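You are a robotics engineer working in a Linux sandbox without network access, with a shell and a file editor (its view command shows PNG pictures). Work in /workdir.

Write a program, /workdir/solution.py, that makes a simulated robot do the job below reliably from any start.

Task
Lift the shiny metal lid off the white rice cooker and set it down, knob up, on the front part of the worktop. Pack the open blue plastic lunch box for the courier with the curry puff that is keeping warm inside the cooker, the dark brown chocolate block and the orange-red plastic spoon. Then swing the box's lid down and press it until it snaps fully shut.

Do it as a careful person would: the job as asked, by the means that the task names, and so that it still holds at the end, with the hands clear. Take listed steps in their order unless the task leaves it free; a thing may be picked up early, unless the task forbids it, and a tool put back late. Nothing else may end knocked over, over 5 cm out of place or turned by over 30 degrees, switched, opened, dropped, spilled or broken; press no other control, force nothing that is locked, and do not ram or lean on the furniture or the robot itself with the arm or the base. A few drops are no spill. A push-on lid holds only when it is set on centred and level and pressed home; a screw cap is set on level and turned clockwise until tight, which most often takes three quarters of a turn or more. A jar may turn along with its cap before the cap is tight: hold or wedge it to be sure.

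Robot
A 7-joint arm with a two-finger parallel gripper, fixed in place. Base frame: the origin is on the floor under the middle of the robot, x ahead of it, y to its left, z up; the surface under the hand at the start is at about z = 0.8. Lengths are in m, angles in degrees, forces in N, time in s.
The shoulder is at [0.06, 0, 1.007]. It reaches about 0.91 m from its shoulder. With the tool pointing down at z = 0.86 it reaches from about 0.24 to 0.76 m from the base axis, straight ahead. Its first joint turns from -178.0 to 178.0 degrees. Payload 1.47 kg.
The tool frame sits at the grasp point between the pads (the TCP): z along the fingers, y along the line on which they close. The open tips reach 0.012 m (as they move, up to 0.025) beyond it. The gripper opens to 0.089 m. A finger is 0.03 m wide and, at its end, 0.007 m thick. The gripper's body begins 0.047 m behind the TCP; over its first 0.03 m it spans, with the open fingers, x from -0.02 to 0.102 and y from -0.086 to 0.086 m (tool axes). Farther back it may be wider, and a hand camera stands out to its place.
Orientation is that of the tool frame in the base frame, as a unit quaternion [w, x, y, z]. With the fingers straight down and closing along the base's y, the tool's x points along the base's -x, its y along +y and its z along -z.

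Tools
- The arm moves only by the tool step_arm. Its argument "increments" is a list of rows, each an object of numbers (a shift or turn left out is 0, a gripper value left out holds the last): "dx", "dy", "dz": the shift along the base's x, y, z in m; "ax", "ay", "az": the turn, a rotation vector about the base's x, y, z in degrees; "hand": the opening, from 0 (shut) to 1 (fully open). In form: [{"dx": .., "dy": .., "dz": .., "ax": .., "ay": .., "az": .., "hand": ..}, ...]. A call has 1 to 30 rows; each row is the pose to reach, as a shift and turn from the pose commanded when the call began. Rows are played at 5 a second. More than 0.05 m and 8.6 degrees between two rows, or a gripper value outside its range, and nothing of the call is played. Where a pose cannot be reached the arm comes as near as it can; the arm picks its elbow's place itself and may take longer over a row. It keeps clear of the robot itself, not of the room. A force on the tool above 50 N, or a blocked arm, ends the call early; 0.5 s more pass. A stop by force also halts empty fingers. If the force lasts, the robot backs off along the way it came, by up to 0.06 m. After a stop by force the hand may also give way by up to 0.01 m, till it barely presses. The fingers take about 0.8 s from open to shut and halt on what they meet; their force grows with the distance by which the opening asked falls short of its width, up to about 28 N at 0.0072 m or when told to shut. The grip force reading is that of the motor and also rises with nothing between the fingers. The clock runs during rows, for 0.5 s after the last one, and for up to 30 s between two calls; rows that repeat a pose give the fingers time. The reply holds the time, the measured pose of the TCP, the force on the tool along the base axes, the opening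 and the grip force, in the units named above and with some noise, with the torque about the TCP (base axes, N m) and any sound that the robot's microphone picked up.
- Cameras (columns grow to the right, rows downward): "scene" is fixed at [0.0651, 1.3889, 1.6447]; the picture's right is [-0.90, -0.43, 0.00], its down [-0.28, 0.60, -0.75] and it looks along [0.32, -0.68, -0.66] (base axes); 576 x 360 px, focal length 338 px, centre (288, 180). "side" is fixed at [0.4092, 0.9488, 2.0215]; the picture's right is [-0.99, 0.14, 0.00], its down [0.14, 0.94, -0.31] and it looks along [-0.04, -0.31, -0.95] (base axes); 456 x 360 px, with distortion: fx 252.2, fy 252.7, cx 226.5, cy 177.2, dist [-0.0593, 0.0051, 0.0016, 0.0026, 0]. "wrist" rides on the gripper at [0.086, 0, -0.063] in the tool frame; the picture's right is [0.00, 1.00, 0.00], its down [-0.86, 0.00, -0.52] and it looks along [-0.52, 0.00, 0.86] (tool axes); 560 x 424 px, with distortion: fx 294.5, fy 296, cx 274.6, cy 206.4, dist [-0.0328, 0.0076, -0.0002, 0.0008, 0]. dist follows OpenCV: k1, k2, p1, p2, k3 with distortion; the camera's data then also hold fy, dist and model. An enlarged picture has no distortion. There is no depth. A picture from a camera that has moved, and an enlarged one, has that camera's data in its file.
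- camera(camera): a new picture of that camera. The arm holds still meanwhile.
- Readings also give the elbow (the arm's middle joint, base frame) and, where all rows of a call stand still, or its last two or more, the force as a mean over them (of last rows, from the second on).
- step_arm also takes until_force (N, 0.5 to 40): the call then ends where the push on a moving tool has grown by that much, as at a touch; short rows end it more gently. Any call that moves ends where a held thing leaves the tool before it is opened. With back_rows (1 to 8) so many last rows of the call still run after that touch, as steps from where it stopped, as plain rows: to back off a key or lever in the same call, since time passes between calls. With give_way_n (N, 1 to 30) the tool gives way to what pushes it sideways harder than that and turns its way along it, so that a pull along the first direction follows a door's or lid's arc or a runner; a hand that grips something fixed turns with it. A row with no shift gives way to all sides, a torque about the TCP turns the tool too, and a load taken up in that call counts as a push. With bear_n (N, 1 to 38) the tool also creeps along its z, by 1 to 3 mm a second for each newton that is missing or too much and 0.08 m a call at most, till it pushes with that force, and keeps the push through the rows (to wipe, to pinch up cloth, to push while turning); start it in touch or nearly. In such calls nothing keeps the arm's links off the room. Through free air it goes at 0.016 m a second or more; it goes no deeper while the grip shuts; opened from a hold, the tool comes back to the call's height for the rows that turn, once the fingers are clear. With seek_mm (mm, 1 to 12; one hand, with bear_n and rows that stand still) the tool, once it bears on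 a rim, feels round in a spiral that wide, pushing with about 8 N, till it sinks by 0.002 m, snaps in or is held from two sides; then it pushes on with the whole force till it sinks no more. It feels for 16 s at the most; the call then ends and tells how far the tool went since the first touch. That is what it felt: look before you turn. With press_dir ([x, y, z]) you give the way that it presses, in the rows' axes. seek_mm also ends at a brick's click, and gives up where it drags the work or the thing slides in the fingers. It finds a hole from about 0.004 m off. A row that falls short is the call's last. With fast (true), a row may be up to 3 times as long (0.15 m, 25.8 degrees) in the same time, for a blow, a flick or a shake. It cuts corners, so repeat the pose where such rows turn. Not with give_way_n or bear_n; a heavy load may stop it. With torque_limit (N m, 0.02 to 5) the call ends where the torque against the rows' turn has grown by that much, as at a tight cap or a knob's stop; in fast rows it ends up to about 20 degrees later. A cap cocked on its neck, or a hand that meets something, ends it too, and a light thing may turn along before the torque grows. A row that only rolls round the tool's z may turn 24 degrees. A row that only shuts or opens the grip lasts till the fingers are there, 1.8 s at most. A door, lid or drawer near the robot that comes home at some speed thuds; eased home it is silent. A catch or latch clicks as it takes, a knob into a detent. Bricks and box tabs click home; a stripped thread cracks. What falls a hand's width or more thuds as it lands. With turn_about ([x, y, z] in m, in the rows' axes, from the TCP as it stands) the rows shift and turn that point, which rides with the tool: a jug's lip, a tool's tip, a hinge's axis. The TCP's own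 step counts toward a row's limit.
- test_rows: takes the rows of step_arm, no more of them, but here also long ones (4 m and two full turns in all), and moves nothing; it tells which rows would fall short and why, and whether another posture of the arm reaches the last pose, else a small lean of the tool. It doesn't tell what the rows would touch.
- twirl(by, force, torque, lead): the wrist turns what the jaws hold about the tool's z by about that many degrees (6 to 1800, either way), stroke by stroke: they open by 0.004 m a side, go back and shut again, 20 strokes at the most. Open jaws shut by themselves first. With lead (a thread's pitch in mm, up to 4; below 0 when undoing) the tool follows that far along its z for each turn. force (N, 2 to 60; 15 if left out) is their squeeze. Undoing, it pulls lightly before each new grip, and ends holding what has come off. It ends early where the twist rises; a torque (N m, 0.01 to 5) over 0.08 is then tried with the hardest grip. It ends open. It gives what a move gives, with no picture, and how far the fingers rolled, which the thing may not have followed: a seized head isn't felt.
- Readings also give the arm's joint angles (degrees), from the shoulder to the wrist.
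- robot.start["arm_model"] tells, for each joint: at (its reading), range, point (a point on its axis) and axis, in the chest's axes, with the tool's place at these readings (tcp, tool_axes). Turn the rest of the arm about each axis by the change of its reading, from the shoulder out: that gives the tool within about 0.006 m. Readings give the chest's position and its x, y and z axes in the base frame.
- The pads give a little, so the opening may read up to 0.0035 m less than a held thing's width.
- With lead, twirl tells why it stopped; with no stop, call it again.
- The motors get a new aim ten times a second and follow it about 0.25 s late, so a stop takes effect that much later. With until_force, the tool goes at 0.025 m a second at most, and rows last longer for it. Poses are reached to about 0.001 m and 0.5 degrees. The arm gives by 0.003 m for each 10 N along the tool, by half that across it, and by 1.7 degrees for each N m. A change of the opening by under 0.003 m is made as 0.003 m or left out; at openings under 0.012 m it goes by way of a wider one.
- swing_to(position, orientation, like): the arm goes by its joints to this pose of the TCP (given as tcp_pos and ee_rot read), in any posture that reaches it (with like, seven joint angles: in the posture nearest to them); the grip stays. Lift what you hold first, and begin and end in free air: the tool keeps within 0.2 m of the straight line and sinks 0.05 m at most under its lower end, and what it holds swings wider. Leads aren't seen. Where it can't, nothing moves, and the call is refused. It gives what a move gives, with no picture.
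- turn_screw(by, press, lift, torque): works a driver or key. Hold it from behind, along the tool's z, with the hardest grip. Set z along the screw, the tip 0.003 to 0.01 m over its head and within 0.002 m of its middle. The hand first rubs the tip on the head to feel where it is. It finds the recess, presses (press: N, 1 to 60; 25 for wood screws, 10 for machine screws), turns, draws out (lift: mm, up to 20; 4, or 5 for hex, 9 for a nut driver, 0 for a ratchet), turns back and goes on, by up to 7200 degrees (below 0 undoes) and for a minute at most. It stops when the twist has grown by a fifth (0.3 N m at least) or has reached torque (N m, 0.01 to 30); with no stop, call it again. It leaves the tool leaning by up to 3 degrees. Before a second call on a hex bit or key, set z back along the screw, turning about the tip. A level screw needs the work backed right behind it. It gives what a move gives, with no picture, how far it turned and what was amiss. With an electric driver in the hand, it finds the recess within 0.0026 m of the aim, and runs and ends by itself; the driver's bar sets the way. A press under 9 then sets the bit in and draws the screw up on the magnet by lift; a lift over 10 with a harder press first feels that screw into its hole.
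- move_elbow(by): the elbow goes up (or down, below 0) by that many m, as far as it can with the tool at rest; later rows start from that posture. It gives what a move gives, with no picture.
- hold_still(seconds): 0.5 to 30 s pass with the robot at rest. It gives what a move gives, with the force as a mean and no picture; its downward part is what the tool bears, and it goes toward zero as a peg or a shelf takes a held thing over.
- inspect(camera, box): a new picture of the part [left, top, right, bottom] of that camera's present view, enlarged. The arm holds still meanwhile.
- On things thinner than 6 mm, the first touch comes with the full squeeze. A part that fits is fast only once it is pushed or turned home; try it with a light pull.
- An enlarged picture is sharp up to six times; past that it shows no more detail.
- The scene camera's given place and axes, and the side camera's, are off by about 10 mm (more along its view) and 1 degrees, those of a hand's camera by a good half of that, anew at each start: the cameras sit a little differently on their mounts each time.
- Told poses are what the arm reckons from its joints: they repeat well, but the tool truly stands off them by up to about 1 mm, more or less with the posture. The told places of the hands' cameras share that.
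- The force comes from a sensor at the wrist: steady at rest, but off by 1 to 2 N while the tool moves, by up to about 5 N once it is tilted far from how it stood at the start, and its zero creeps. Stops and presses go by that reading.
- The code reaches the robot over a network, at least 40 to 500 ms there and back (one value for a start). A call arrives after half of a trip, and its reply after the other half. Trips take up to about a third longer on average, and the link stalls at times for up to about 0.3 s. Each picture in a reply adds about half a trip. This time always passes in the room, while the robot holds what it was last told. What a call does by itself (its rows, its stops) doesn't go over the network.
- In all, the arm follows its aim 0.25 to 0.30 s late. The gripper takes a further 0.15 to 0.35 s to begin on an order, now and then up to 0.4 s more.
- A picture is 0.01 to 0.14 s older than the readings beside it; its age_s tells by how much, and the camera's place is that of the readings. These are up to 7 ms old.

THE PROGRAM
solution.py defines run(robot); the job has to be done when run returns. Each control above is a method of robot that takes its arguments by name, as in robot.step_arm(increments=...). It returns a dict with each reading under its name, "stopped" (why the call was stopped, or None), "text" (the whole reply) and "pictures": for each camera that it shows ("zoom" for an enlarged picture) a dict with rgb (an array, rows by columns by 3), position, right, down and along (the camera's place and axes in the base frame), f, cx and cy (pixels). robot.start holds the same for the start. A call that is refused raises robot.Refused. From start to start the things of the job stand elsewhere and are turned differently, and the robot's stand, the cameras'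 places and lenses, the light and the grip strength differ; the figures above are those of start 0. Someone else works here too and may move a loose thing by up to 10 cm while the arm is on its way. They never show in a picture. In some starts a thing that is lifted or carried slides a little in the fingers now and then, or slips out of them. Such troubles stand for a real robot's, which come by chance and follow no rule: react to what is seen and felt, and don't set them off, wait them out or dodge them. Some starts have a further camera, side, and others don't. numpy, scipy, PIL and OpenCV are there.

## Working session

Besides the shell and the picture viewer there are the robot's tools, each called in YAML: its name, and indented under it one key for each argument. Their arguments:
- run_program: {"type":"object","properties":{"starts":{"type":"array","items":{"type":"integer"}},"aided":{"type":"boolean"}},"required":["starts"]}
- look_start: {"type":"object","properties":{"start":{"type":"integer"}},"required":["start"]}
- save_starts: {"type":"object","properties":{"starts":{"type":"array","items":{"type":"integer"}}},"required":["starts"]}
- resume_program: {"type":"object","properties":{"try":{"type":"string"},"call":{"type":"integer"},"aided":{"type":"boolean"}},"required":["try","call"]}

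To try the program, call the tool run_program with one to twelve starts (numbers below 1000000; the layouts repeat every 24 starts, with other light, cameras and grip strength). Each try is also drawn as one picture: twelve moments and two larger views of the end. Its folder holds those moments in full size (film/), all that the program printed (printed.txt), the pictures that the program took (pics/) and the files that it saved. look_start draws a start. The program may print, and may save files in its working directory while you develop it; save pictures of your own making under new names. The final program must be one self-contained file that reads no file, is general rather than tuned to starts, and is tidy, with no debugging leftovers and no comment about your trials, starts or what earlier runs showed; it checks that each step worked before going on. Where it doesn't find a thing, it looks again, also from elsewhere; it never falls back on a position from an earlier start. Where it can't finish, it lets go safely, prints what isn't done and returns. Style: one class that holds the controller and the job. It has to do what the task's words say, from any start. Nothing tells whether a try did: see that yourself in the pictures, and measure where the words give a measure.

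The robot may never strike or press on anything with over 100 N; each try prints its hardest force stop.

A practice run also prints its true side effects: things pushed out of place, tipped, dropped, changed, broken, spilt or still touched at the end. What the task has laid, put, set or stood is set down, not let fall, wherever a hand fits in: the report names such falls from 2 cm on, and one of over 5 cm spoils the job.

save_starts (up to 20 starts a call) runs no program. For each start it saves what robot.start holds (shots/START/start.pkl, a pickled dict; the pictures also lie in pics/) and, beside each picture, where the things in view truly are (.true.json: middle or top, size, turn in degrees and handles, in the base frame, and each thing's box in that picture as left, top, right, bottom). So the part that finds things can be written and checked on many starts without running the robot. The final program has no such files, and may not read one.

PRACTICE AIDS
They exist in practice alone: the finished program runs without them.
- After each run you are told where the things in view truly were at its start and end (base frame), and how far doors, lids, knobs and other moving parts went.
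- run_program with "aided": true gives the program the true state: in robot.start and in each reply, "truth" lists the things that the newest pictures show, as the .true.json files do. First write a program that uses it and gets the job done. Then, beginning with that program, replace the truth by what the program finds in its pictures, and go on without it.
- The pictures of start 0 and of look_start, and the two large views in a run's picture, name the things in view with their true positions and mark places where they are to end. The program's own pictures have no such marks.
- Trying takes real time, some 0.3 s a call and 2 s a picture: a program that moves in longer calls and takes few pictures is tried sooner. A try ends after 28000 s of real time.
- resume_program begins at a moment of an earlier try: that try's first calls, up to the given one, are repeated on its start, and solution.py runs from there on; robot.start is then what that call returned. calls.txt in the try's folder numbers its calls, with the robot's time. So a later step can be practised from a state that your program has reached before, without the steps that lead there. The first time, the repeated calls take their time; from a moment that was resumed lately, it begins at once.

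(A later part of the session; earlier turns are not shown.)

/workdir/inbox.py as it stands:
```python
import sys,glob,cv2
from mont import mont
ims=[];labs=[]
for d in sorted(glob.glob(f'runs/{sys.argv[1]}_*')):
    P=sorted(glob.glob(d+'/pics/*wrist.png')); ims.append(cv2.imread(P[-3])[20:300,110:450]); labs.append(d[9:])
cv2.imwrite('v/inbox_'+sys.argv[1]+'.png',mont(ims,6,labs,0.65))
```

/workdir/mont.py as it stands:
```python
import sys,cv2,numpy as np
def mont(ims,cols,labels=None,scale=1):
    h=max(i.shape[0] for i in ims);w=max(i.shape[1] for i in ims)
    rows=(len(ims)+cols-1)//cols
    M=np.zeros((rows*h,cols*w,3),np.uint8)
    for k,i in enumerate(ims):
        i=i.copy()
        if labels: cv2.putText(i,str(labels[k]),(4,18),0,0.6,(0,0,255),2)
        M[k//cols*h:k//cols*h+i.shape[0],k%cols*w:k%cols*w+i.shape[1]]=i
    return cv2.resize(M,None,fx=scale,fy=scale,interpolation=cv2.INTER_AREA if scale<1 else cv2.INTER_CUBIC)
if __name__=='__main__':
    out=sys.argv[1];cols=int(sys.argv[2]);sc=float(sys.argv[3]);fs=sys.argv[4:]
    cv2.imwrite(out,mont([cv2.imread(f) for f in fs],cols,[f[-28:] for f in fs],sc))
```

View /workdir/v/inbox_076.png

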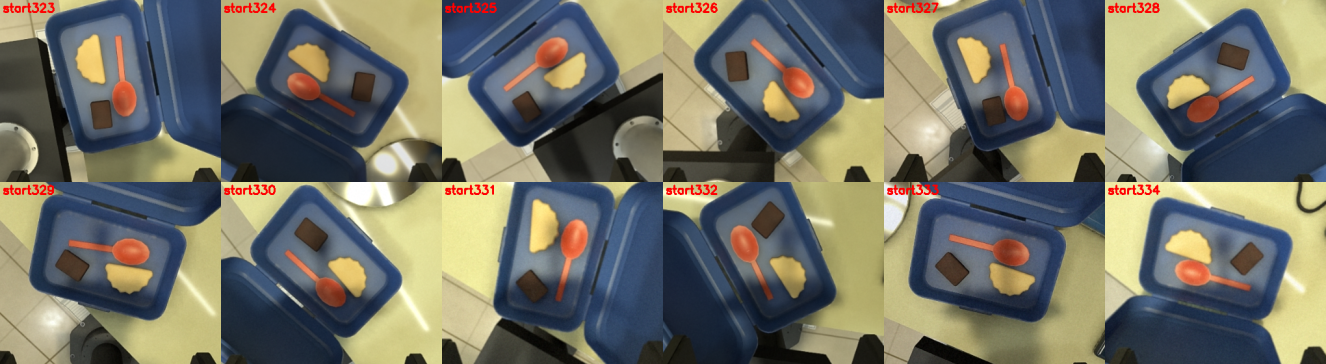

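run_program:
  starts: [335,336,337,338,339,340,341,342,343,344,345,346]

```text
start 335: the program ran to its end; ended at 326 s after 117 calls; force stops 0; side effects: none; picture: runs/077_start335/film.png
truly, at the start (base frame, m): rice cooker lid middle [0.74, 0.295, 0.982], turned -135.0 degrees; worktop top [0.45, 0.63, 0.8], turned 180.0 degrees; lunch box top [0.419, 0.146, 0.804], turned -173.0 degrees; chocolate block middle [0.448, 0.548, 0.81], turned -72.0 degrees; soup spoon middle [0.404, 0.671, 0.803], turned 41.0 degrees; lunch box lid middle [0.434, 0.035, 0.91], turned to 105.0 degrees (shut 0.0, open 105.0)
truly, at the end (base frame, m): rice cooker lid middle [0.402, 0.394, 0.828], turned -134.0 degrees; worktop top [0.45, 0.63, 0.8], turned 180.0 degrees; lunch box top [0.42, 0.146, 0.804], turned -172.0 degrees; chocolate block middle [0.467, 0.175, 0.814], turned 71.0 degrees; soup spoon middle [0.43, 0.118, 0.807], turned 13.0 degrees; lunch box lid middle [0.42, 0.149, 0.867], turned to -0.0 degrees (shut 0.0, open 105.0); mixer whisk middle [0.597, 0.05, 1.078], turned to -0.0 degrees (shut 0.0, open 360.0); lunch box middle [0.42, 0.146, 0.821], turned -172.0 degrees; cook lever middle [0.648, 0.387, 0.871], turned to -0.0 degrees (shut 0.0, open 16.0); rice cooker pot middle [0.74, 0.295, 0.899], turned -135.0 degrees; rice cooker middle [0.737, 0.298, 0.875], turned -135.0 degrees; rice cooker cord middle [0.736, 0.178, 0.812]; water temperature dial middle [0.405, -0.19, 1.165], turned to 0.0 degrees (shut 0.0, open 240.0); mixer head middle [0.779, 0.05, 1.142], turned to 52.0 degrees (shut 0.0, open 52.0); stand mixer middle [0.7, 0.05, 0.924], turned -90.0 degrees; dispenser tap middle [0.452, -0.19, 1.231],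 turned to 0.0 degrees (shut 0.0, open 60.0)
truly, parts that move: lunch box lid turns from 0 (shut) to 105 (open) degrees: 105 at the start, -0 to 105 on the way, -0 at the end; mixer whisk turns from 0 (shut) to 360 (open) degrees: -0 at the start, -0 to -0 on the way, -0 at the end; water temperature dial turns from 0 (shut) to 240 (open) degrees: 0 at the start, 0 to 0 on the way, 0 at the end; dispenser tap turns from 0 (shut) to 60 (open) degrees: 0 at the start, 0 to 0 on the way, 0 at the end; mixer head turns from 0 (shut) to 52 (open) degrees: 52 at the start, 52 to 52 on the way, 52 at the end; cook lever turns from 0 (shut) to 16 (open) degrees: -0 at the start, -0 to -0 on the way, -0 at the end; cutlery unit top drawer slides from 0 (shut) to 380 (open) mm: 0 at the start, 0 to 0 on the way, 0 at the end; pot cupboard left door turns from 0 (shut) to 92 (open) degrees: 0 at the start, 0 to 0 on the way, 0 at the end
The lunch box is packed and shut.

start 336: the program ran to its end; ended at 303 s after 128 calls; force stops 0; side effects: none; picture: runs/077_start336/film.png
truly, at the start (base frame, m): rice cooker lid middle [0.69, 0.295, 0.982], turned -135.0 degrees; worktop top [0.4, 0.63, 0.8], turned 180.0 degrees; lunch box top [0.315, 0.314, 0.804], turned -126.0 degrees; chocolate block middle [0.273, 0.489, 0.81], turned -83.0 degrees; soup spoon middle [0.311, 0.701, 0.803], turned -48.0 degrees; lunch box lid middle [0.405, 0.248, 0.91], turned to 105.0 degrees (shut 0.0, open 105.0); mixer whisk middle [0.547, 0.05, 1.078], turned to -0.0 degrees (shut 0.0, open 360.0); dispenser tap middle [0.402, -0.19, 1.231], turned to 0.0 degrees (shut 0.0, open 60.0); water temperature dial middle [0.355, -0.19, 1.165], turned to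 0.0 degrees (shut 0.0, open 240.0); mixer head middle [0.729, 0.05, 1.142], turned to 52.0 degrees (shut 0.0, open 52.0); mixer bowl middle [0.691, -0.205, 1.293], turned -120.0 degrees; stand mixer middle [0.65, 0.05, 0.924], turned -90.0 degrees; mixer speed dial middle [0.755, -0.029, 0.93], turned to 0.0 degrees (shut 0.0, open 120.0); almond drop bottle middle [0.835, 0.197, 1.16], turned -125.0 degrees
truly, at the end (base frame, m): rice cooker lid middle [0.46, 0.505, 0.828], turned -134.0 degrees; worktop top [0.4, 0.63, 0.8], turned 180.0 degrees; lunch box top [0.319, 0.318, 0.804], turned -126.0 degrees; chocolate block middle [0.332, 0.372, 0.814], turned 177.0 degrees; soup spoon middle [0.342, 0.297, 0.807], turned -136.0 degrees; lunch box lid middle [0.317, 0.32, 0.867], turned to -0.0 degrees (shut 0.0, open 105.0); lunch box middle [0.319, 0.318, 0.821], turned -126.0 degrees; cook lever middle [0.598, 0.387, 0.871], turned to -0.0 degrees (shut 0.0, open 16.0); mixer whisk middle [0.547, 0.05, 1.078], turned to -0.0 degrees (shut 0.0, open 360.0); rice cooker pot middle [0.69, 0.295, 0.899], turned -135.0 degrees
truly, parts that move: lunch box lid turns from 0 (shut) to 105 (open) degrees: 105 at the start, -0 to 105 on the way, -0 at the end; mixer whisk turns from 0 (shut) to 360 (open) degrees: -0 at the start, -0 to -0 on the way, -0 at the end; dispenser tap turns from 0 (shut) to 60 (open) degrees: 0 at the start, 0 to 0 on the way, 0 at the end; water temperature dial turns from 0 (shut) to 240 (open) degrees: 0 at the start, 0 to 0 on the way, 0 at the end; mixer head turns from 0 (shut) to 52 (open) degrees: 52 at the start, 52 to 52 on the way, 52 at the end; mixer speed dial turns from 0 (shut) to 120 (open) degrees: 0 at the start,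 0 to 0 on the way, 0 at the end; cook lever turns from 0 (shut) to 16 (open) degrees: -0 at the start, -0 to -0 on the way, -0 at the end; pot cupboard right door turns from 0 (shut) to 92 (open) degrees: 0 at the start, 0 to 0 on the way, 0 at the end
The lunch box is packed and shut.

start 337: the program ran to its end; ended at 297 s after 126 calls; force stops 0; side effects: none; picture: runs/077_start337/film.png
truly, at the start (base frame, m): rice cooker lid middle [0.668, 0.378, 0.982], turned -90.0 degrees; worktop top [0.226, 0.41, 0.8], turned -135.0 degrees; lunch box top [0.491, 0.027, 0.804], turned -172.0 degrees; chocolate block middle [0.264, 0.286, 0.81], turned -31.0 degrees; soup spoon middle [0.182, 0.409, 0.803], turned 118.0 degrees; lunch box lid middle [0.506, -0.084, 0.91], turned to 105.0 degrees (shut 0.0, open 105.0); mango middle [0.349, 0.599, 0.888], turned -115.0 degrees; mango middle [0.289, 0.612, 0.842], turned -47.0 degrees; blue basin middle [0.332, 0.622, 0.849], turned -135.0 degrees; mango middle [0.385, 0.575, 0.837], turned -150.0 degrees; canister lid middle [0.562, 0.548, 1.045], turned -135.0 degrees; mango middle [0.334, 0.671, 0.842], turned -38.0 degrees
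truly, at the end (base frame, m): rice cooker lid middle [0.03, 0.604, 0.828], turned -74.0 degrees; worktop top [0.226, 0.41, 0.8], turned -135.0 degrees; lunch box top [0.492, 0.027, 0.804], turned -172.0 degrees; chocolate block middle [0.437, 0.041, 0.814], turned -101.0 degrees; soup spoon middle [0.495, 0.002, 0.807], turned 5.0 degrees; lunch box lid middle [0.491, 0.03, 0.867], turned to -0.0 degrees (shut 0.0, open 105.0); lunch box middle [0.492, 0.027, 0.821], turned -172.0 degrees; mixer whisk middle [0.74, 0.104, 1.078], turned to -0.0 degrees (shut 0.0, open 360.0); cook lever middle [0.538, 0.378, 0.871], turned to -0.0 degrees (shut 0.0, open 16.0); rice cooker pot middle [0.668, 0.378, 0.899], turned -90.0 degrees; rice cooker middle [0.664, 0.378, 0.875], turned -90.0 degrees; rice cooker cord middle [0.748, 0.293, 0.812]; water temperature dial middle [0.774, -0.202, 1.165], turned to 0.0 degrees (shut 0.0, open 240.0); mixer head middle [0.869, 0.233, 1.142], turned to 52.0 degrees (shut 0.0, open 52.0); stand mixer middle [0.813, 0.177, 0.924], turned -45.0 degrees; dispenser tap middle [0.807, -0.168, 1.231], turned to 0.0 degrees (shut 0.0, open 60.0)
truly, parts that move: lunch box lid turns from 0 (shut) to 105 (open) degrees: 105 at the start, -0 to 105 on the way, -0 at the end; mixer whisk turns from 0 (shut) to 360 (open) degrees: -0 at the start, -0 to -0 on the way, -0 at the end; cook lever turns from 0 (shut) to 16 (open) degrees: -0 at the start, -0 to -0 on the way, -0 at the end; mixer head turns from 0 (shut) to 52 (open) degrees: 52 at the start, 52 to 52 on the way, 52 at the end; cutlery unit top drawer slides from 0 (shut) to 380 (open) mm: 0 at the start, 0 to 0 on the way, 0 at the end; mixer speed dial turns from 0 (shut) to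 120 (open) degrees: 0 at the start, 0 to 0 on the way, 0 at the end; water temperature dial turns from 0 (shut) to 240 (open) degrees: 0 at the start, 0 to 0 on the way, 0 at the end; pot cupboard right door turns from 0 (shut) to 92 (open) degrees: 0 at the start, 0 to 0 on the way, 0 at the end
The lunch box is packed and shut.

start 338: the program ran to its end; ended at 302 s after 128 calls; force stops 0; side effects: none; picture: runs/077_start338/film.png
truly, at the start (base frame, m): rice cooker lid middle [0.69, 0.295, 0.982], turned -135.0 degrees; worktop top [0.4, 0.63, 0.8], turned 180.0 degrees; lunch box top [0.328, 0.328, 0.804], turned -96.0 degrees; chocolate block middle [0.496, 0.509, 0.81], turned 113.0 degrees; soup spoon middle [0.314, 0.553, 0.803], turned 43.0 degrees; lunch box lid middle [0.439, 0.315, 0.91], turned to 105.0 degrees (shut 0.0, open 105.0); mixer whisk middle [0.547, 0.05, 1.078], turned to -0.0 degrees (shut 0.0, open 360.0); lunch box middle [0.328, 0.328, 0.821], turned -96.0 degrees; cook lever middle [0.598, 0.387, 0.871], turned to -0.0 degrees (shut 0.0, open 16.0)
truly, at the end (base frame, m): rice cooker lid middle [0.35, 0.74, 0.828], turned -47.0 degrees; worktop top [0.4, 0.63, 0.8], turned 180.0 degrees; lunch box top [0.33, 0.33, 0.804], turned -97.0 degrees; chocolate block middle [0.303, 0.282, 0.814], turned 120.0 degrees; soup spoon middle [0.356, 0.327, 0.807], turned 83.0 degrees; lunch box lid middle [0.327, 0.33, 0.867], turned to -0.0 degrees (shut 0.0, open 105.0); lunch box middle [0.33, 0.33, 0.821], turned -97.0 degrees; cook lever middle [0.598, 0.387, 0.871], turned to -0.0 degrees (shut 0.0, open 16.0); mixer whisk middle [0.547, 0.05, 1.078], turned to -0.0 degrees (shut 0.0, open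 360.0); rice cooker pot middle [0.69, 0.295, 0.899], turned -135.0 degrees
truly, parts that move: lunch box lid turns from 0 (shut) to 105 (open) degrees: 105 at the start, -0 to 105 on the way, -0 at the end; mixer whisk turns from 0 (shut) to 360 (open) degrees: -0 at the start, -0 to -0 on the way, -0 at the end; cook lever turns from 0 (shut) to 16 (open) degrees: -0 at the start, -0 to -0 on the way, -0 at the end; dispenser tap turns from 0 (shut) to 60 (open) degrees: 0 at the start, 0 to 0 on the way, 0 at the end; water temperature dial turns from 0 (shut) to 240 (open) degrees: 0 at the start, 0 to 0 on the way, 0 at the end; mixer head turns from 0 (shut) to 52 (open) degrees: 52 at the start, 52 to 52 on the way, 52 at the end; pot cupboard left door turns from 0 (shut) to 92 (open) degrees: 0 at the start, 0 to 0 on the way, 0 at the end; cutlery unit top drawer slides from 0 (shut) to 380 (open) mm: 0 at the start, 0 to 0 on the way, 0 at the end
The lunch box is packed and shut.

start 339: the program ran to its end; ended at 362 s after 132 calls; force stops 0; side effects: none; picture: runs/077_start339/film.png
truly, at the start (base frame, m): rice cooker lid middle [0.661, -0.315, 0.982], turned 180.0 degrees; worktop top [0.693, 0.127, 0.8], turned 135.0 degrees; lunch box top [0.305, -0.206, 0.804], turned -74.0 degrees; chocolate block middle [0.655, 0.228, 0.81], turned -141.0 degrees; soup spoon middle [0.453, -0.083, 0.803], turned 172.0 degrees; lunch box lid middle [0.412, -0.175, 0.91], turned to 105.0 degrees (shut 0.0, open 105.0); lunch box middle [0.305, -0.206, 0.821], turned -74.0 degrees
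truly, at the end (base frame, m): rice cooker lid middle [0.622, 0.06, 0.828], turned -146.0 degrees; worktop top [0.693, 0.127, 0.8], turned 135.0 degrees; lunch box top [0.307, -0.207, 0.804], turned -74.0 degrees; chocolate block middle [0.3, -0.26, 0.814], turned -147.0 degrees; soup spoon middle [0.333, -0.199, 0.807], turned -75.0 degrees; lunch box lid middle [0.304, -0.208, 0.867], turned to -0.0 degrees (shut 0.0, open 105.0); mixer whisk middle [0.387, -0.387, 1.078], turned to -0.0 degrees (shut 0.0, open 360.0); lunch box middle [0.307, -0.207, 0.821], turned -74.0 degrees; mixer head middle [0.516, -0.516, 1.142], turned to 52.0 degrees (shut 0.0, open 52.0); stand mixer middle [0.46, -0.46, 0.924], turned -135.0 degrees; rice cooker cord middle [0.576, -0.394, 0.812]; cook lever middle [0.661, -0.185, 0.871], turned to -0.0 degrees (shut 0.0, open 16.0); rice cooker pot middle [0.661, -0.315, 0.899], turned -180.0 degrees
truly, parts that move: lunch box lid turns from 0 (shut) to 105 (open) degrees: 105 at the start, -0 to 105 on the way, -0 at the end; mixer whisk turns from 0 (shut) to 360 (open) degrees: -0 at the start, -0 to -0 on the way, -0 at the end; mixer head turns from 0 (shut) to 52 (open) degrees: 52 at the start, 52 to 52 on the way, 52 at the end; cook lever turns from 0 (shut) to 16 (open) degrees: -0 at the start, -0 to -0 on the way, -0 at the end; pot cupboard left door turns from 0 (shut) to 92 (open) degrees: 0 at the start, 0 to 0 on the way, 0 at the end; pot cupboard right door turns from 0 (shut) to 92 (open) degrees: 0 at the start, 0 to 0 on the way, 0 at the end
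The lunch box is packed and shut.

start 340: the program ran to its end; ended at 292 s after 124 calls; force stops 0; side effects: none; picture: runs/077_start340/film.png
truly, at the start (base frame, m): rice cooker lid middle [0.69, 0.245, 0.982], turned -135.0 degrees; worktop top [0.4, 0.58, 0.8], turned 180.0 degrees; lunch box top [0.369, 0.251, 0.804], turned 158.0 degrees; chocolate block middle [0.56, 0.466, 0.81], turned -108.0 degrees; soup spoon middle [0.282, 0.578, 0.803], turned 61.0 degrees; lunch box lid middle [0.328, 0.147, 0.91], turned to 105.0 degrees (shut 0.0, open 105.0)
truly, at the end (base frame, m): rice cooker lid middle [0.402, 0.506, 0.828], turned -80.0 degrees; worktop top [0.4, 0.58, 0.8], turned 180.0 degrees; lunch box top [0.37, 0.251, 0.804], turned 158.0 degrees; chocolate block middle [0.331, 0.289, 0.814], turned 107.0 degrees; soup spoon middle [0.36, 0.227, 0.807], turned -22.0 degrees; lunch box lid middle [0.371, 0.254, 0.867], turned to -0.0 degrees (shut 0.0, open 105.0); lunch box middle [0.37, 0.251, 0.821], turned 158.0 degrees; cook lever middle [0.598, 0.337, 0.871], turned to -0.0 degrees (shut 0.0, open 16.0); mixer whisk middle [0.547, 0.0, 1.078], turned to -0.0 degrees (shut 0.0, open 360.0); rice cooker pot middle [0.69, 0.245, 0.899], turned -135.0 degrees; rice cooker middle [0.687, 0.248, 0.875], turned -135.0 degrees; canister lid middle [0.735, 0.44, 1.045], turned 180.0 degrees; green canister middle [0.735, 0.44, 0.92], turned 180.0 degrees; rice cooker cord middle [0.686, 0.128, 0.812]; mango middle [0.629, 0.584, 0.837], turned 165.0 degrees; mango middle [0.621, 0.626, 0.888], turned -160.0 degrees
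truly, parts that move: lunch box lid turns from 0 (shut) to 105 (open) degrees: 105 at the start, -0 to 105 on the way, -0 at the end; mixer whisk turns from 0 (shut) to 360 (open) degrees: -0 at the start, -0 to -0 on the way, -0 at the end; dispenser tap turns from 0 (shut) to 60 (open) degrees: 0 at the start, 0 to 0 on the way, 0 at the end; water temperature dial turns from 0 (shut) to 240 (open) degrees: 0 at the start, 0 to 0 on the way, 0 at the end; mixer head turns from 0 (shut) to 52 (open) degrees: 52 at the start, 52 to 52 on the way, 52 at the end; cook lever turns from 0 (shut) to 16 (open) degrees: -0 at the start, -0 to -0 on the way, -0 at the end; cutlery unit top drawer slides from 0 (shut) to 380 (open) mm: 0 at the start, 0 to 0 on the way, 0 at the end; pot cupboard right door turns from 0 (shut) to 92 (open) degrees: 0 at the start, 0 to 0 on the way, 0 at the end
The lunch box is packed and shut.

start 341: the program ran to its end; ended at 286 s after 122 calls; force stops 0; side effects: none; picture: runs/077_start341/film.png
truly, at the start (base frame, m): rice cooker lid middle [0.74, 0.245, 0.982], turned -135.0 degrees; worktop top [0.45, 0.58, 0.8], turned 180.0 degrees; lunch box top [0.367, 0.22, 0.804], turned -134.0 degrees; chocolate block middle [0.359, 0.402, 0.81], turned 62.0 degrees; soup spoon middle [0.361, 0.548, 0.803], turned -179.0 degrees; lunch box lid middle [0.447, 0.142, 0.91], turned to 105.0 degrees (shut 0.0, open 105.0); lunch box middle [0.367, 0.22, 0.821], turned -134.0 degrees
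truly, at the end (base frame, m): rice cooker lid middle [0.4, 0.721, 0.828], turned -70.0 degrees; worktop top [0.45, 0.58, 0.8], turned 180.0 degrees; lunch box top [0.368, 0.221, 0.804], turned -134.0 degrees; chocolate block middle [0.387, 0.271, 0.814], turned -32.0 degrees; soup spoon middle [0.385, 0.196, 0.807], turned -137.0 degrees; lunch box lid middle [0.366, 0.222, 0.867], turned to -0.0 degrees (shut 0.0, open 105.0); lunch box middle [0.368, 0.221, 0.821], turned -134.0 degrees; mixer whisk middle [0.597, 0.0, 1.078], turned to -0.0 degrees (shut 0.0, open 360.0); cook lever middle [0.648, 0.337, 0.871], turned to -0.0 degrees (shut 0.0, open 16.0); rice cooker pot middle [0.74, 0.245, 0.899], turned -135.0 degrees; rice cooker middle [0.737, 0.248, 0.875], turned -135.0 degrees
truly, parts that move: lunch box lid turns from 0 (shut) to 105 (open) degrees: 105 at the start, -0 to 105 on the way, -0 at the end; mixer whisk turns from 0 (shut) to 360 (open) degrees: -0 at the start, -0 to -0 on the way, -0 at the end; water temperature dial turns from 0 (shut) to 240 (open) degrees: 0 at the start, 0 to 0 on the way, 0 at the end; dispenser tap turns from 0 (shut) to 60 (open) degrees: 0 at the start, 0 to 0 on the way, 0 at the end; mixer head turns from 0 (shut) to 52 (open) degrees: 52 at the start, 52 to 52 on the way, 52 at the end; cook lever turns from 0 (shut) to 16 (open) degrees: -0 at the start, -0 to -0 on the way, -0 at the end; pot cupboard left door turns from 0 (shut) to 92 (open) degrees: 0 at the start, 0 to 0 on the way, 0 at the end; cutlery unit top drawer slides from 0 (shut) to 380 (open) mm: 0 at the start, 0 to 0 on the way, 0 at the end
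The lunch box is packed and shut.

start 342: the program ran to its end; ended at 452 s after 200 calls; force stops 0; side effects: none; picture: runs/077_start342/film.png
truly, at the start (base frame, m): rice cooker lid middle [0.69, -0.155, 0.982], turned -135.0 degrees; worktop top [0.4, 0.18, 0.8], turned 180.0 degrees; lunch box top [0.368, -0.279, 0.804], turned -71.0 degrees; chocolate block middle [0.368, 0.083, 0.81], turned -78.0 degrees; soup spoon middle [0.342, 0.207, 0.803], turned 159.0 degrees; lunch box lid middle [0.474, -0.243, 0.91], turned to 105.0 degrees (shut 0.0, open 105.0); cook lever middle [0.598, -0.063, 0.871], turned to -0.0 degrees (shut 0.0, open 16.0); canister lid middle [0.735, 0.04, 1.045], turned 180.0 degrees; mixer whisk middle [0.547, -0.4, 1.078], turned to -0.0 degrees (shut 0.0, open 360.0); rice cooker pot middle [0.69, -0.155, 0.899], turned -135.0 degrees; green canister middle [0.735, 0.04, 0.92], turned 180.0 degrees; lunch box middle [0.368, -0.279, 0.821], turned -71.0 degrees; rice cooker middle [0.687, -0.152, 0.875], turned -135.0 degrees; oregano jar middle [0.83, -0.035, 1.105], turned -112.0 degrees; mango middle [0.62, 0.227, 0.888], turned -160.0 degrees; cinnamon jar middle [0.83, 0.02, 1.115], turned -122.0 degrees
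truly, at the end (base frame, m): rice cooker lid middle [0.389, 0.404, 0.828], turned -48.0 degrees; worktop top [0.4, 0.18, 0.8], turned 180.0 degrees; lunch box top [0.372, -0.281, 0.804], turned -71.0 degrees; chocolate block middle [0.336, -0.242, 0.814], turned -131.0 degrees; soup spoon middle [0.398, -0.271, 0.807], turned -70.0 degrees; lunch box lid middle [0.37, -0.282, 0.867], turned to -0.0 degrees (shut 0.0, open 105.0); lunch box middle [0.372, -0.281, 0.821], turned -71.0 degrees; mixer whisk middle [0.547, -0.4, 1.078], turned to -0.0 degrees (shut 0.0, open 360.0); water temperature dial middle [0.355, -0.64, 1.165], turned to 0.0 degrees (shut 0.0, open 240.0); dispenser tap middle [0.402, -0.64, 1.231], turned to 0.0 degrees (shut 0.0, open 60.0); cook lever middle [0.598, -0.063, 0.871], turned to -0.0 degrees (shut 0.0, open 16.0); rice cooker pot middle [0.69, -0.155, 0.899], turned -135.0 degrees; mixer head middle [0.729, -0.4, 1.142], turned to 52.0 degrees (shut 0.0, open 52.0); rice cooker cord middle [0.686, -0.271, 0.812]; rice cooker middle [0.687, -0.152, 0.875], turned -135.0 degrees; stand mixer middle [0.65, -0.4, 0.924], turned -90.0 degrees
truly, parts that move: lunch box lid turns from 0 (shut) to 105 (open) degrees: 105 at the start, -0 to 105 on the way, -0 at the end; cook lever turns from 0 (shut) to 16 (open) degrees: -0 at the start, -0 to -0 on the way, -0 at the end; mixer whisk turns from 0 (shut) to 360 (open) degrees: -0 at the start, -0 to -0 on the way, -0 at the end; mixer head turns from 0 (shut) to 52 (open) degrees: 52 at the start, 52 to 52 on the way, 52 at the end; water temperature dial turns from 0 (shut) to 240 (open) degrees: 0 at the start, 0 to 0 on the way, 0 at the end; mixer speed dial turns from 0 (shut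) to 120 (open) degrees: 0 at the start, 0 to 0 on the way, 0 at the end; pot cupboard right door turns from 0 (shut) to 92 (open) degrees: 0 at the start, 0 to 0 on the way, 0 at the end; pot cupboard left door turns from 0 (shut) to 92 (open) degrees: 0 at the start, 0 to 0 on the way, 0 at the end
pack: missed the spoon
pack: stopped in row 3: the held thing left the tool; the commanded pose is now the measured one
pack: stopped in row 8: the held thing left the tool; the commanded pose is now the measured one
pack: lost the spoon
The lunch box is packed and shut.

start 343: the program ran to its end; ended at 395 s after 163 calls; force stops 0; side effects: none; picture: runs/077_start343/film.png
truly, at the start (base frame, m): rice cooker lid middle [0.74, 0.245, 0.982], turned -135.0 degrees; worktop top [0.45, 0.58, 0.8], turned 180.0 degrees; lunch box top [0.388, 0.178, 0.804], turned -84.0 degrees; chocolate block middle [0.467, 0.386, 0.81], turned -13.0 degrees; soup spoon middle [0.369, 0.615, 0.803], turned -76.0 degrees; lunch box lid middle [0.499, 0.189, 0.91], turned to 105.0 degrees (shut 0.0, open 105.0); mixer whisk middle [0.597, 0.0, 1.078], turned to -0.0 degrees (shut 0.0, open 360.0); lunch box middle [0.388, 0.178, 0.821], turned -84.0 degrees
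truly, at the end (base frame, m): rice cooker lid middle [0.331, 0.415, 0.828], turned -52.0 degrees; worktop top [0.45, 0.58, 0.8], turned 180.0 degrees; lunch box top [0.391, 0.179, 0.804], turned -84.0 degrees; chocolate block middle [0.374, 0.126, 0.814], turned 50.0 degrees; soup spoon middle [0.418, 0.18, 0.807], turned -89.0 degrees; lunch box lid middle [0.388, 0.179, 0.867], turned to -0.0 degrees (shut 0.0, open 105.0); lunch box middle [0.391, 0.179, 0.821], turned -84.0 degrees; mixer whisk middle [0.597, 0.0, 1.078], turned to -0.0 degrees (shut 0.0, open 360.0); cook lever middle [0.648, 0.337, 0.871], turned to -0.0 degrees (shut 0.0, open 16.0); water temperature dial middle [0.405, -0.24, 1.165], turned to 0.0 degrees (shut 0.0, open 240.0); rice cooker pot middle [0.739, 0.243, 0.899], turned -135.0 degrees; rice cooker middle [0.737, 0.248, 0.875], turned -135.0 degrees
truly, parts that move: lunch box lid turns from 0 (shut) to 105 (open) degrees: 105 at the start, -0 to 105 on the way, -0 at the end; mixer whisk turns from 0 (shut) to 360 (open) degrees: -0 at the start, -0 to -0 on the way, -0 at the end; mixer head turns from 0 (shut) to 52 (open) degrees: 52 at the start, 52 to 52 on the way, 52 at the end; water temperature dial turns from 0 (shut) to 240 (open) degrees: 0 at the start, 0 to 0 on the way, 0 at the end; cook lever turns from 0 (shut) to 16 (open) degrees: -0 at the start, -0 to -0 on the way, -0 at the end; pot cupboard right door turns from 0 (shut) to 92 (open) degrees: 0 at the start, 0 to 0 on the way, 0 at the end; pot cupboard left door turns from 0 (shut) to 92 (open) degrees: 0 at the start, 0 to 0 on the way, 0 at the end
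pack: the hand met something over the curry puff
pack: lost the curry puff
pack: the hand met something over the curry puff
The lunch box is packed and shut.

start 344: the program ran to its end; ended at 330 s after 125 calls; force stops 0; side effects: none; picture: runs/077_start344/film.png
truly, at the start (base frame, m): rice cooker lid middle [0.69, 0.195, 0.982], turned -135.0 degrees; worktop top [0.4, 0.53, 0.8], turned 180.0 degrees; lunch box top [0.368, 0.102, 0.804], turned 7.0 degrees; chocolate block middle [0.432, 0.362, 0.81], turned -73.0 degrees; soup spoon middle [0.447, 0.541, 0.803], turned 84.0 degrees; lunch box lid middle [0.355, 0.213, 0.91], turned to 105.0 degrees (shut 0.0, open 105.0)
truly, at the end (base frame, m): rice cooker lid middle [0.351, 0.742, 0.828], turned -64.0 degrees; worktop top [0.4, 0.53, 0.8], turned 180.0 degrees; lunch box top [0.369, 0.102, 0.804], turned 7.0 degrees; chocolate block middle [0.322, 0.074, 0.814], turned -131.0 degrees; soup spoon middle [0.366, 0.129, 0.807], turned 5.0 degrees; lunch box lid middle [0.37, 0.099, 0.867], turned to -0.0 degrees (shut 0.0, open 105.0); mixer whisk middle [0.547, -0.05, 1.078], turned to -0.0 degrees (shut 0.0, open 360.0); lunch box middle [0.369, 0.102, 0.821], turned 7.0 degrees; water temperature dial middle [0.355, -0.29, 1.165], turned to 0.0 degrees (shut 0.0, open 240.0); cook lever middle [0.598, 0.287, 0.871], turned to -0.0 degrees (shut 0.0, open 16.0); mixer head middle [0.729, -0.05, 1.142], turned to 52.0 degrees (shut 0.0, open 52.0); rice cooker pot middle [0.69, 0.195, 0.899], turned -135.0 degrees; dispenser tap middle [0.402, -0.29, 1.231], turned to 0.0 degrees (shut 0.0, open 60.0); rice cooker cord middle [0.686, 0.078, 0.812]; rice cooker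 middle [0.687, 0.198, 0.875], turned -135.0 degrees; stand mixer middle [0.65, -0.05, 0.924], turned -90.0 degrees
truly, parts that move: lunch box lid turns from 0 (shut) to 105 (open) degrees: 105 at the start, -0 to 105 on the way, -0 at the end; mixer whisk turns from 0 (shut) to 360 (open) degrees: -0 at the start, -0 to -0 on the way, -0 at the end; mixer head turns from 0 (shut) to 52 (open) degrees: 52 at the start, 52 to 52 on the way, 52 at the end; cook lever turns from 0 (shut) to 16 (open) degrees: -0 at the start, -0 to -0 on the way, -0 at the end; pot cupboard left door turns from 0 (shut) to 92 (open) degrees: 0 at the start, 0 to 0 on the way, 0 at the end; water temperature dial turns from 0 (shut) to 240 (open) degrees: 0 at the start, 0 to 0 on the way, 0 at the end; pot cupboard right door turns from 0 (shut) to 92 (open) degrees: 0 at the start, 0 to 0 on the way, 0 at the end; dispenser tap turns from 0 (shut) to 60 (open) degrees: 0 at the start, 0 to 0 on the way, 0 at the end
The lunch box is packed and shut.

start 345: the program ran to its end; ended at 313 s after 137 calls; force stops 0; side effects: none; picture: runs/077_start345/film.png
truly, at the start (base frame, m): rice cooker lid middle [0.69, 0.245, 0.982], turned -135.0 degrees; worktop top [0.4, 0.58, 0.8], turned 180.0 degrees; lunch box top [0.306, 0.241, 0.804], turned 87.0 degrees; chocolate block middle [0.538, 0.481, 0.81], turned 0.0 degrees; soup spoon middle [0.397, 0.575, 0.803], turned -43.0 degrees; lunch box lid middle [0.194, 0.246, 0.91], turned to 105.0 degrees (shut 0.0, open 105.0); lunch box middle [0.306, 0.241, 0.821], turned 87.0 degrees
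truly, at the end (base frame, m): rice cooker lid middle [0.397, 0.763, 0.828], turned -41.0 degrees; worktop top [0.4, 0.58, 0.8], turned 180.0 degrees; lunch box top [0.306, 0.241, 0.804], turned 87.0 degrees; chocolate block middle [0.327, 0.29, 0.814], turned -67.0 degrees; soup spoon middle [0.277, 0.243, 0.807], turned -94.0 degrees; lunch box lid middle [0.309, 0.241, 0.867], turned to -0.0 degrees (shut 0.0, open 105.0); lunch box middle [0.306, 0.241, 0.821], turned 87.0 degrees; mixer whisk middle [0.547, 0.0, 1.078], turned to -0.0 degrees (shut 0.0, open 360.0); cook lever middle [0.598, 0.337, 0.871], turned to -0.0 degrees (shut 0.0, open 16.0); rice cooker pot middle [0.69, 0.245, 0.899], turned -135.0 degrees; rice cooker middle [0.687, 0.248, 0.875], turned -135.0 degrees; rice cooker cord middle [0.686, 0.128, 0.812]; canister lid middle [0.735, 0.44, 1.045], turned 180.0 degrees; green canister middle [0.735, 0.44, 0.92], turned 180.0 degrees
truly, parts that move: lunch box lid turns from 0 (shut) to 105 (open) degrees: 105 at the start, -0 to 105 on the way, -0 at the end; mixer whisk turns from 0 (shut) to 360 (open) degrees: -0 at the start, -0 to -0 on the way, -0 at the end; cook lever turns from 0 (shut) to 16 (open) degrees: -0 at the start, -0 to -0 on the way, -0 at the end; mixer head turns from 0 (shut) to 52 (open) degrees: 52 at the start, 52 to 52 on the way, 52 at the end; pot cupboard left door turns from 0 (shut) to 92 (open) degrees: 0 at the start, 0 to 0 on the way, 0 at the end; cutlery unit top drawer slides from 0 (shut) to 380 (open) mm: 0 at the start, 0 to 0 on the way, 0 at the end; pot cupboard right door turns from 0 (shut) to 92 (open) degrees: 0 at the start, 0 to 0 on the way, 0 at the end
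pack: lost the curry puff
The lunch box is packed and shut.

start 346: the program ran to its end; ended at 296 s after 122 calls; force stops 0; side effects: none; picture: runs/077_start346/film.png
truly, at the start (base frame, m): rice cooker lid middle [0.74, 0.245, 0.982], turned -135.0 degrees; worktop top [0.45, 0.58, 0.8], turned 180.0 degrees; lunch box top [0.402, 0.173, 0.804], turned -122.0 degrees; chocolate block middle [0.402, 0.392, 0.81], turned 76.0 degrees; soup spoon middle [0.351, 0.621, 0.803], turned 54.0 degrees; lunch box lid middle [0.497, 0.114, 0.91], turned to 105.0 degrees (shut 0.0, open 105.0); mixer whisk middle [0.597, 0.0, 1.078], turned to -0.0 degrees (shut 0.0, open 360.0); cook lever middle [0.648, 0.337, 0.871], turned to -0.0 degrees (shut 0.0, open 16.0); lunch box middle [0.402, 0.173, 0.821], turned -122.0 degrees; canister lid middle [0.785, 0.44, 1.045], turned 180.0 degrees; rice cooker pot middle [0.74, 0.245, 0.899], turned -135.0 degrees; rice cooker middle [0.737, 0.248, 0.875], turned -135.0 degrees; coriander seed jar middle [0.88, 0.255, 1.122], turned -113.0 degrees; cumin jar middle [0.88, 0.31, 1.11], turned -118.0 degrees; mixer head middle [0.779, 0.0, 1.142], turned to 52.0 degrees (shut 0.0, open 52.0); garlic powder jar middle [0.88, 0.203, 1.097], turned -117.0 degrees
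truly, at the end (base frame, m): rice cooker lid middle [0.46, 0.525, 0.828], turned -37.0 degrees; worktop top [0.45, 0.58, 0.8], turned 180.0 degrees; lunch box top [0.403, 0.173, 0.804], turned -122.0 degrees; chocolate block middle [0.359, 0.143, 0.814], turned -40.0 degrees; soup spoon middle [0.426, 0.16, 0.807], turned 57.0 degrees; lunch box lid middle [0.401, 0.174, 0.867], turned to -0.0 degrees (shut 0.0, open 105.0); lunch box middle [0.403, 0.173, 0.821], turned -122.0 degrees; mixer whisk middle [0.597, 0.0, 1.078], turned to -0.0 degrees (shut 0.0, open 360.0); cook lever middle [0.648, 0.337, 0.871], turned to -0.0 degrees (shut 0.0, open 16.0); rice cooker pot middle [0.74, 0.245, 0.899], turned -135.0 degrees; rice cooker middle [0.737, 0.248, 0.875], turned -135.0 degrees
truly, parts that move: lunch box lid turns from 0 (shut) to 105 (open) degrees: 105 at the start, -0 to 105 on the way, -0 at the end; mixer whisk turns from 0 (shut) to 360 (open) degrees: -0 at the start, -0 to -0 on the way, -0 at the end; cook lever turns from 0 (shut) to 16 (open) degrees: -0 at the start, -0 to -0 on the way, -0 at the end; mixer head turns from 0 (shut) to 52 (open) degrees: 52 at the start, 52 to 52 on the way, 52 at the end; water temperature dial turns from 0 (shut) to 240 (open) degrees: 0 at the start, 0 to 0 on the way, 0 at the end; dispenser tap turns from 0 (shut) to 60 (open) degrees: 0 at the start, 0 to 0 on the way, 0 at the end; cutlery unit top drawer slides from 0 (shut) to 380 (open) mm: 0 at the start, 0 to 0 on the way, 0 at the end; pot cupboard right door turns from 0 (shut) to 92 (open) degrees: 0 at the start, 0 to 0 on the way, 0 at the end
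The lunch box is packed and shut.
```

```bash
cd /workdir; python3 inbox.py 077; md5sum solution.py runs/077_start346/solution.py runs/076_start323/solution.py; grep -c . runs/07[67]_*/printed.txt | grep -v ':1$'; grep -n "^\s*#" solution.py | cut -c1-130
```

```text
df0783b7a3e348569a5cbc389035c2e0  solution.py
df0783b7a3e348569a5cbc389035c2e0  runs/077_start346/solution.py
df0783b7a3e348569a5cbc389035c2e0  runs/076_start323/solution.py
runs/076_start324/printed.txt:2
runs/076_start326/printed.txt:2
runs/076_start328/printed.txt:2
runs/076_start330/printed.txt:2
runs/076_start331/printed.txt:2
runs/076_start334/printed.txt:3
runs/077_start342/printed.txt:5
runs/077_start343/printed.txt:4
runs/077_start345/printed.txt:2
19:# Sizes are in metres, angles in radians unless they go through DEG.
42:# How each thing is gripped: spare opening, height of the fingertips and of the grip over its foot,
43:# the hand's most skew and roll, its least and most pitch, and its least, best and most shift along it.
44:# The spoon's thin handle is pinched with the corners of the pads, which reach down to the worktop.
55:# An overturned lid is pinched at its rim: the width there, the opening and depth of the grip,
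56:# the slant of the fingers toward the dome, and the lid's tilt when it is let go.
59:# The turns of the hand about the lid's knob that are considered.
62:# The costs above which a pose is too tight to be worth trying, and too tight to be safe.
65:# Where the items go in the box's frame; the lane along the hinge is kept for the spoon.
71:# The lid's middle is aimed this far behind the worktop's front edge.
74:# The lid and the search for a thing stay within this distance past the cooker, toward the crowded end.
77:# The logarithm of the brightness from which a colour channel may be clipped.
85:# ---------------------------------------------------------------- geometry
425:# ------------------------------------------------------------------ vision
783:    # ------------------------------------------------------------ moving
882:    # ---------------------------------------------------------- planning
1151:    # ----------------------------------------------------------- looking
1411:    # ----------------------------------------------------------- the job
1545:        # Should the lid not come to stand here, the next spot has to be another.
```

View /workdir/v/inbox_077.png

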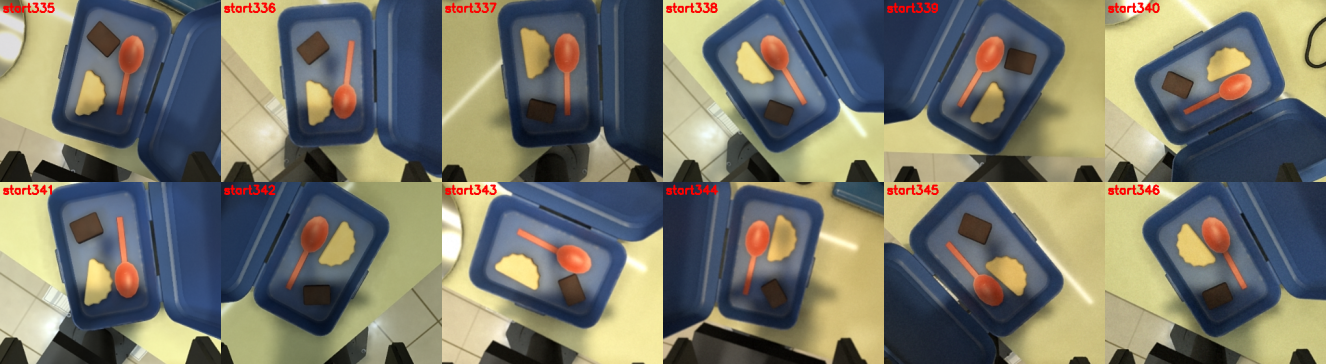

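View /workdir/runs/077_start342/film.png

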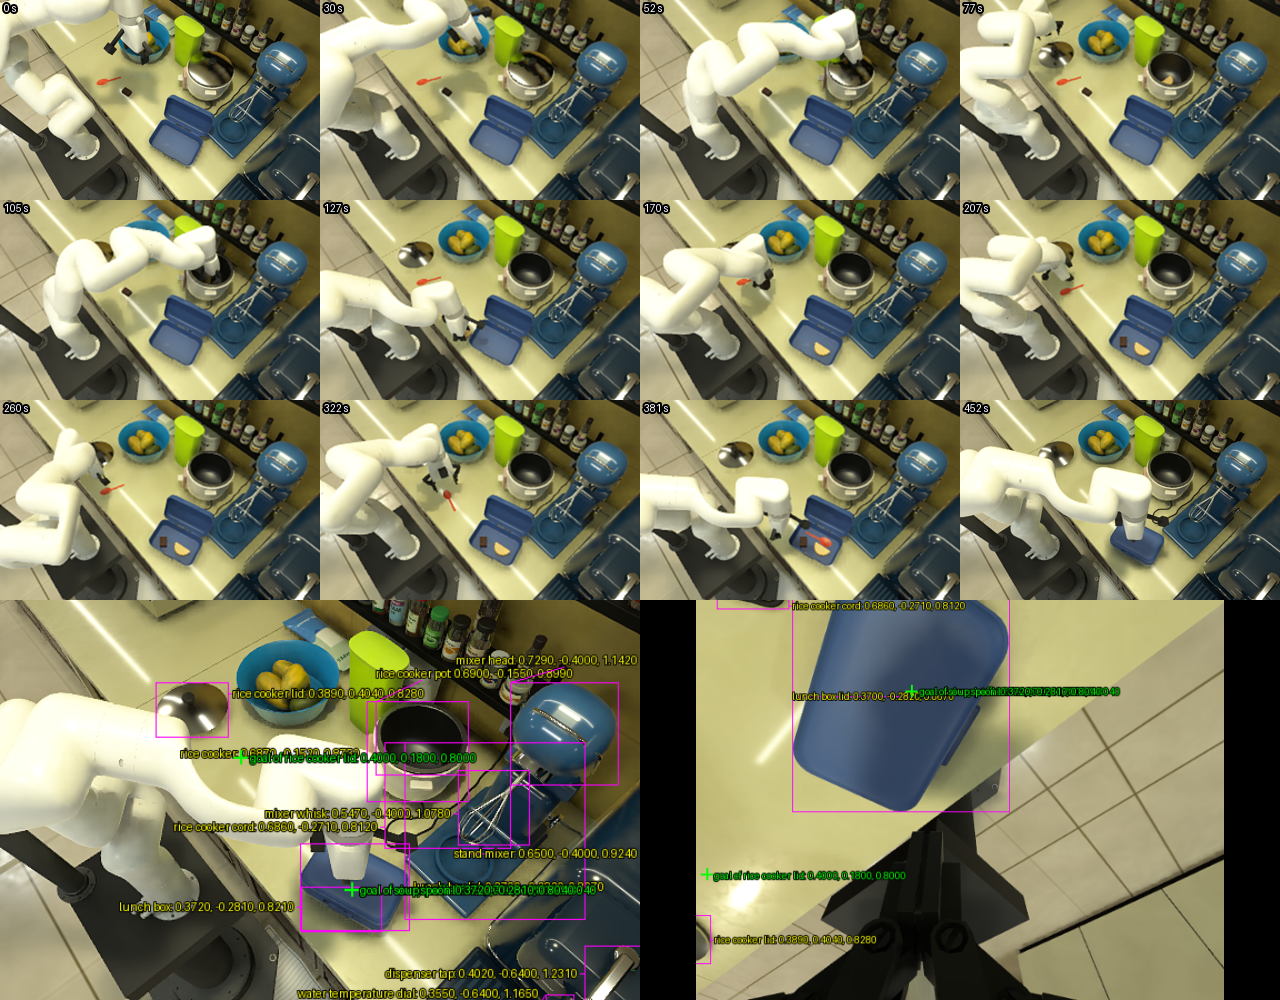

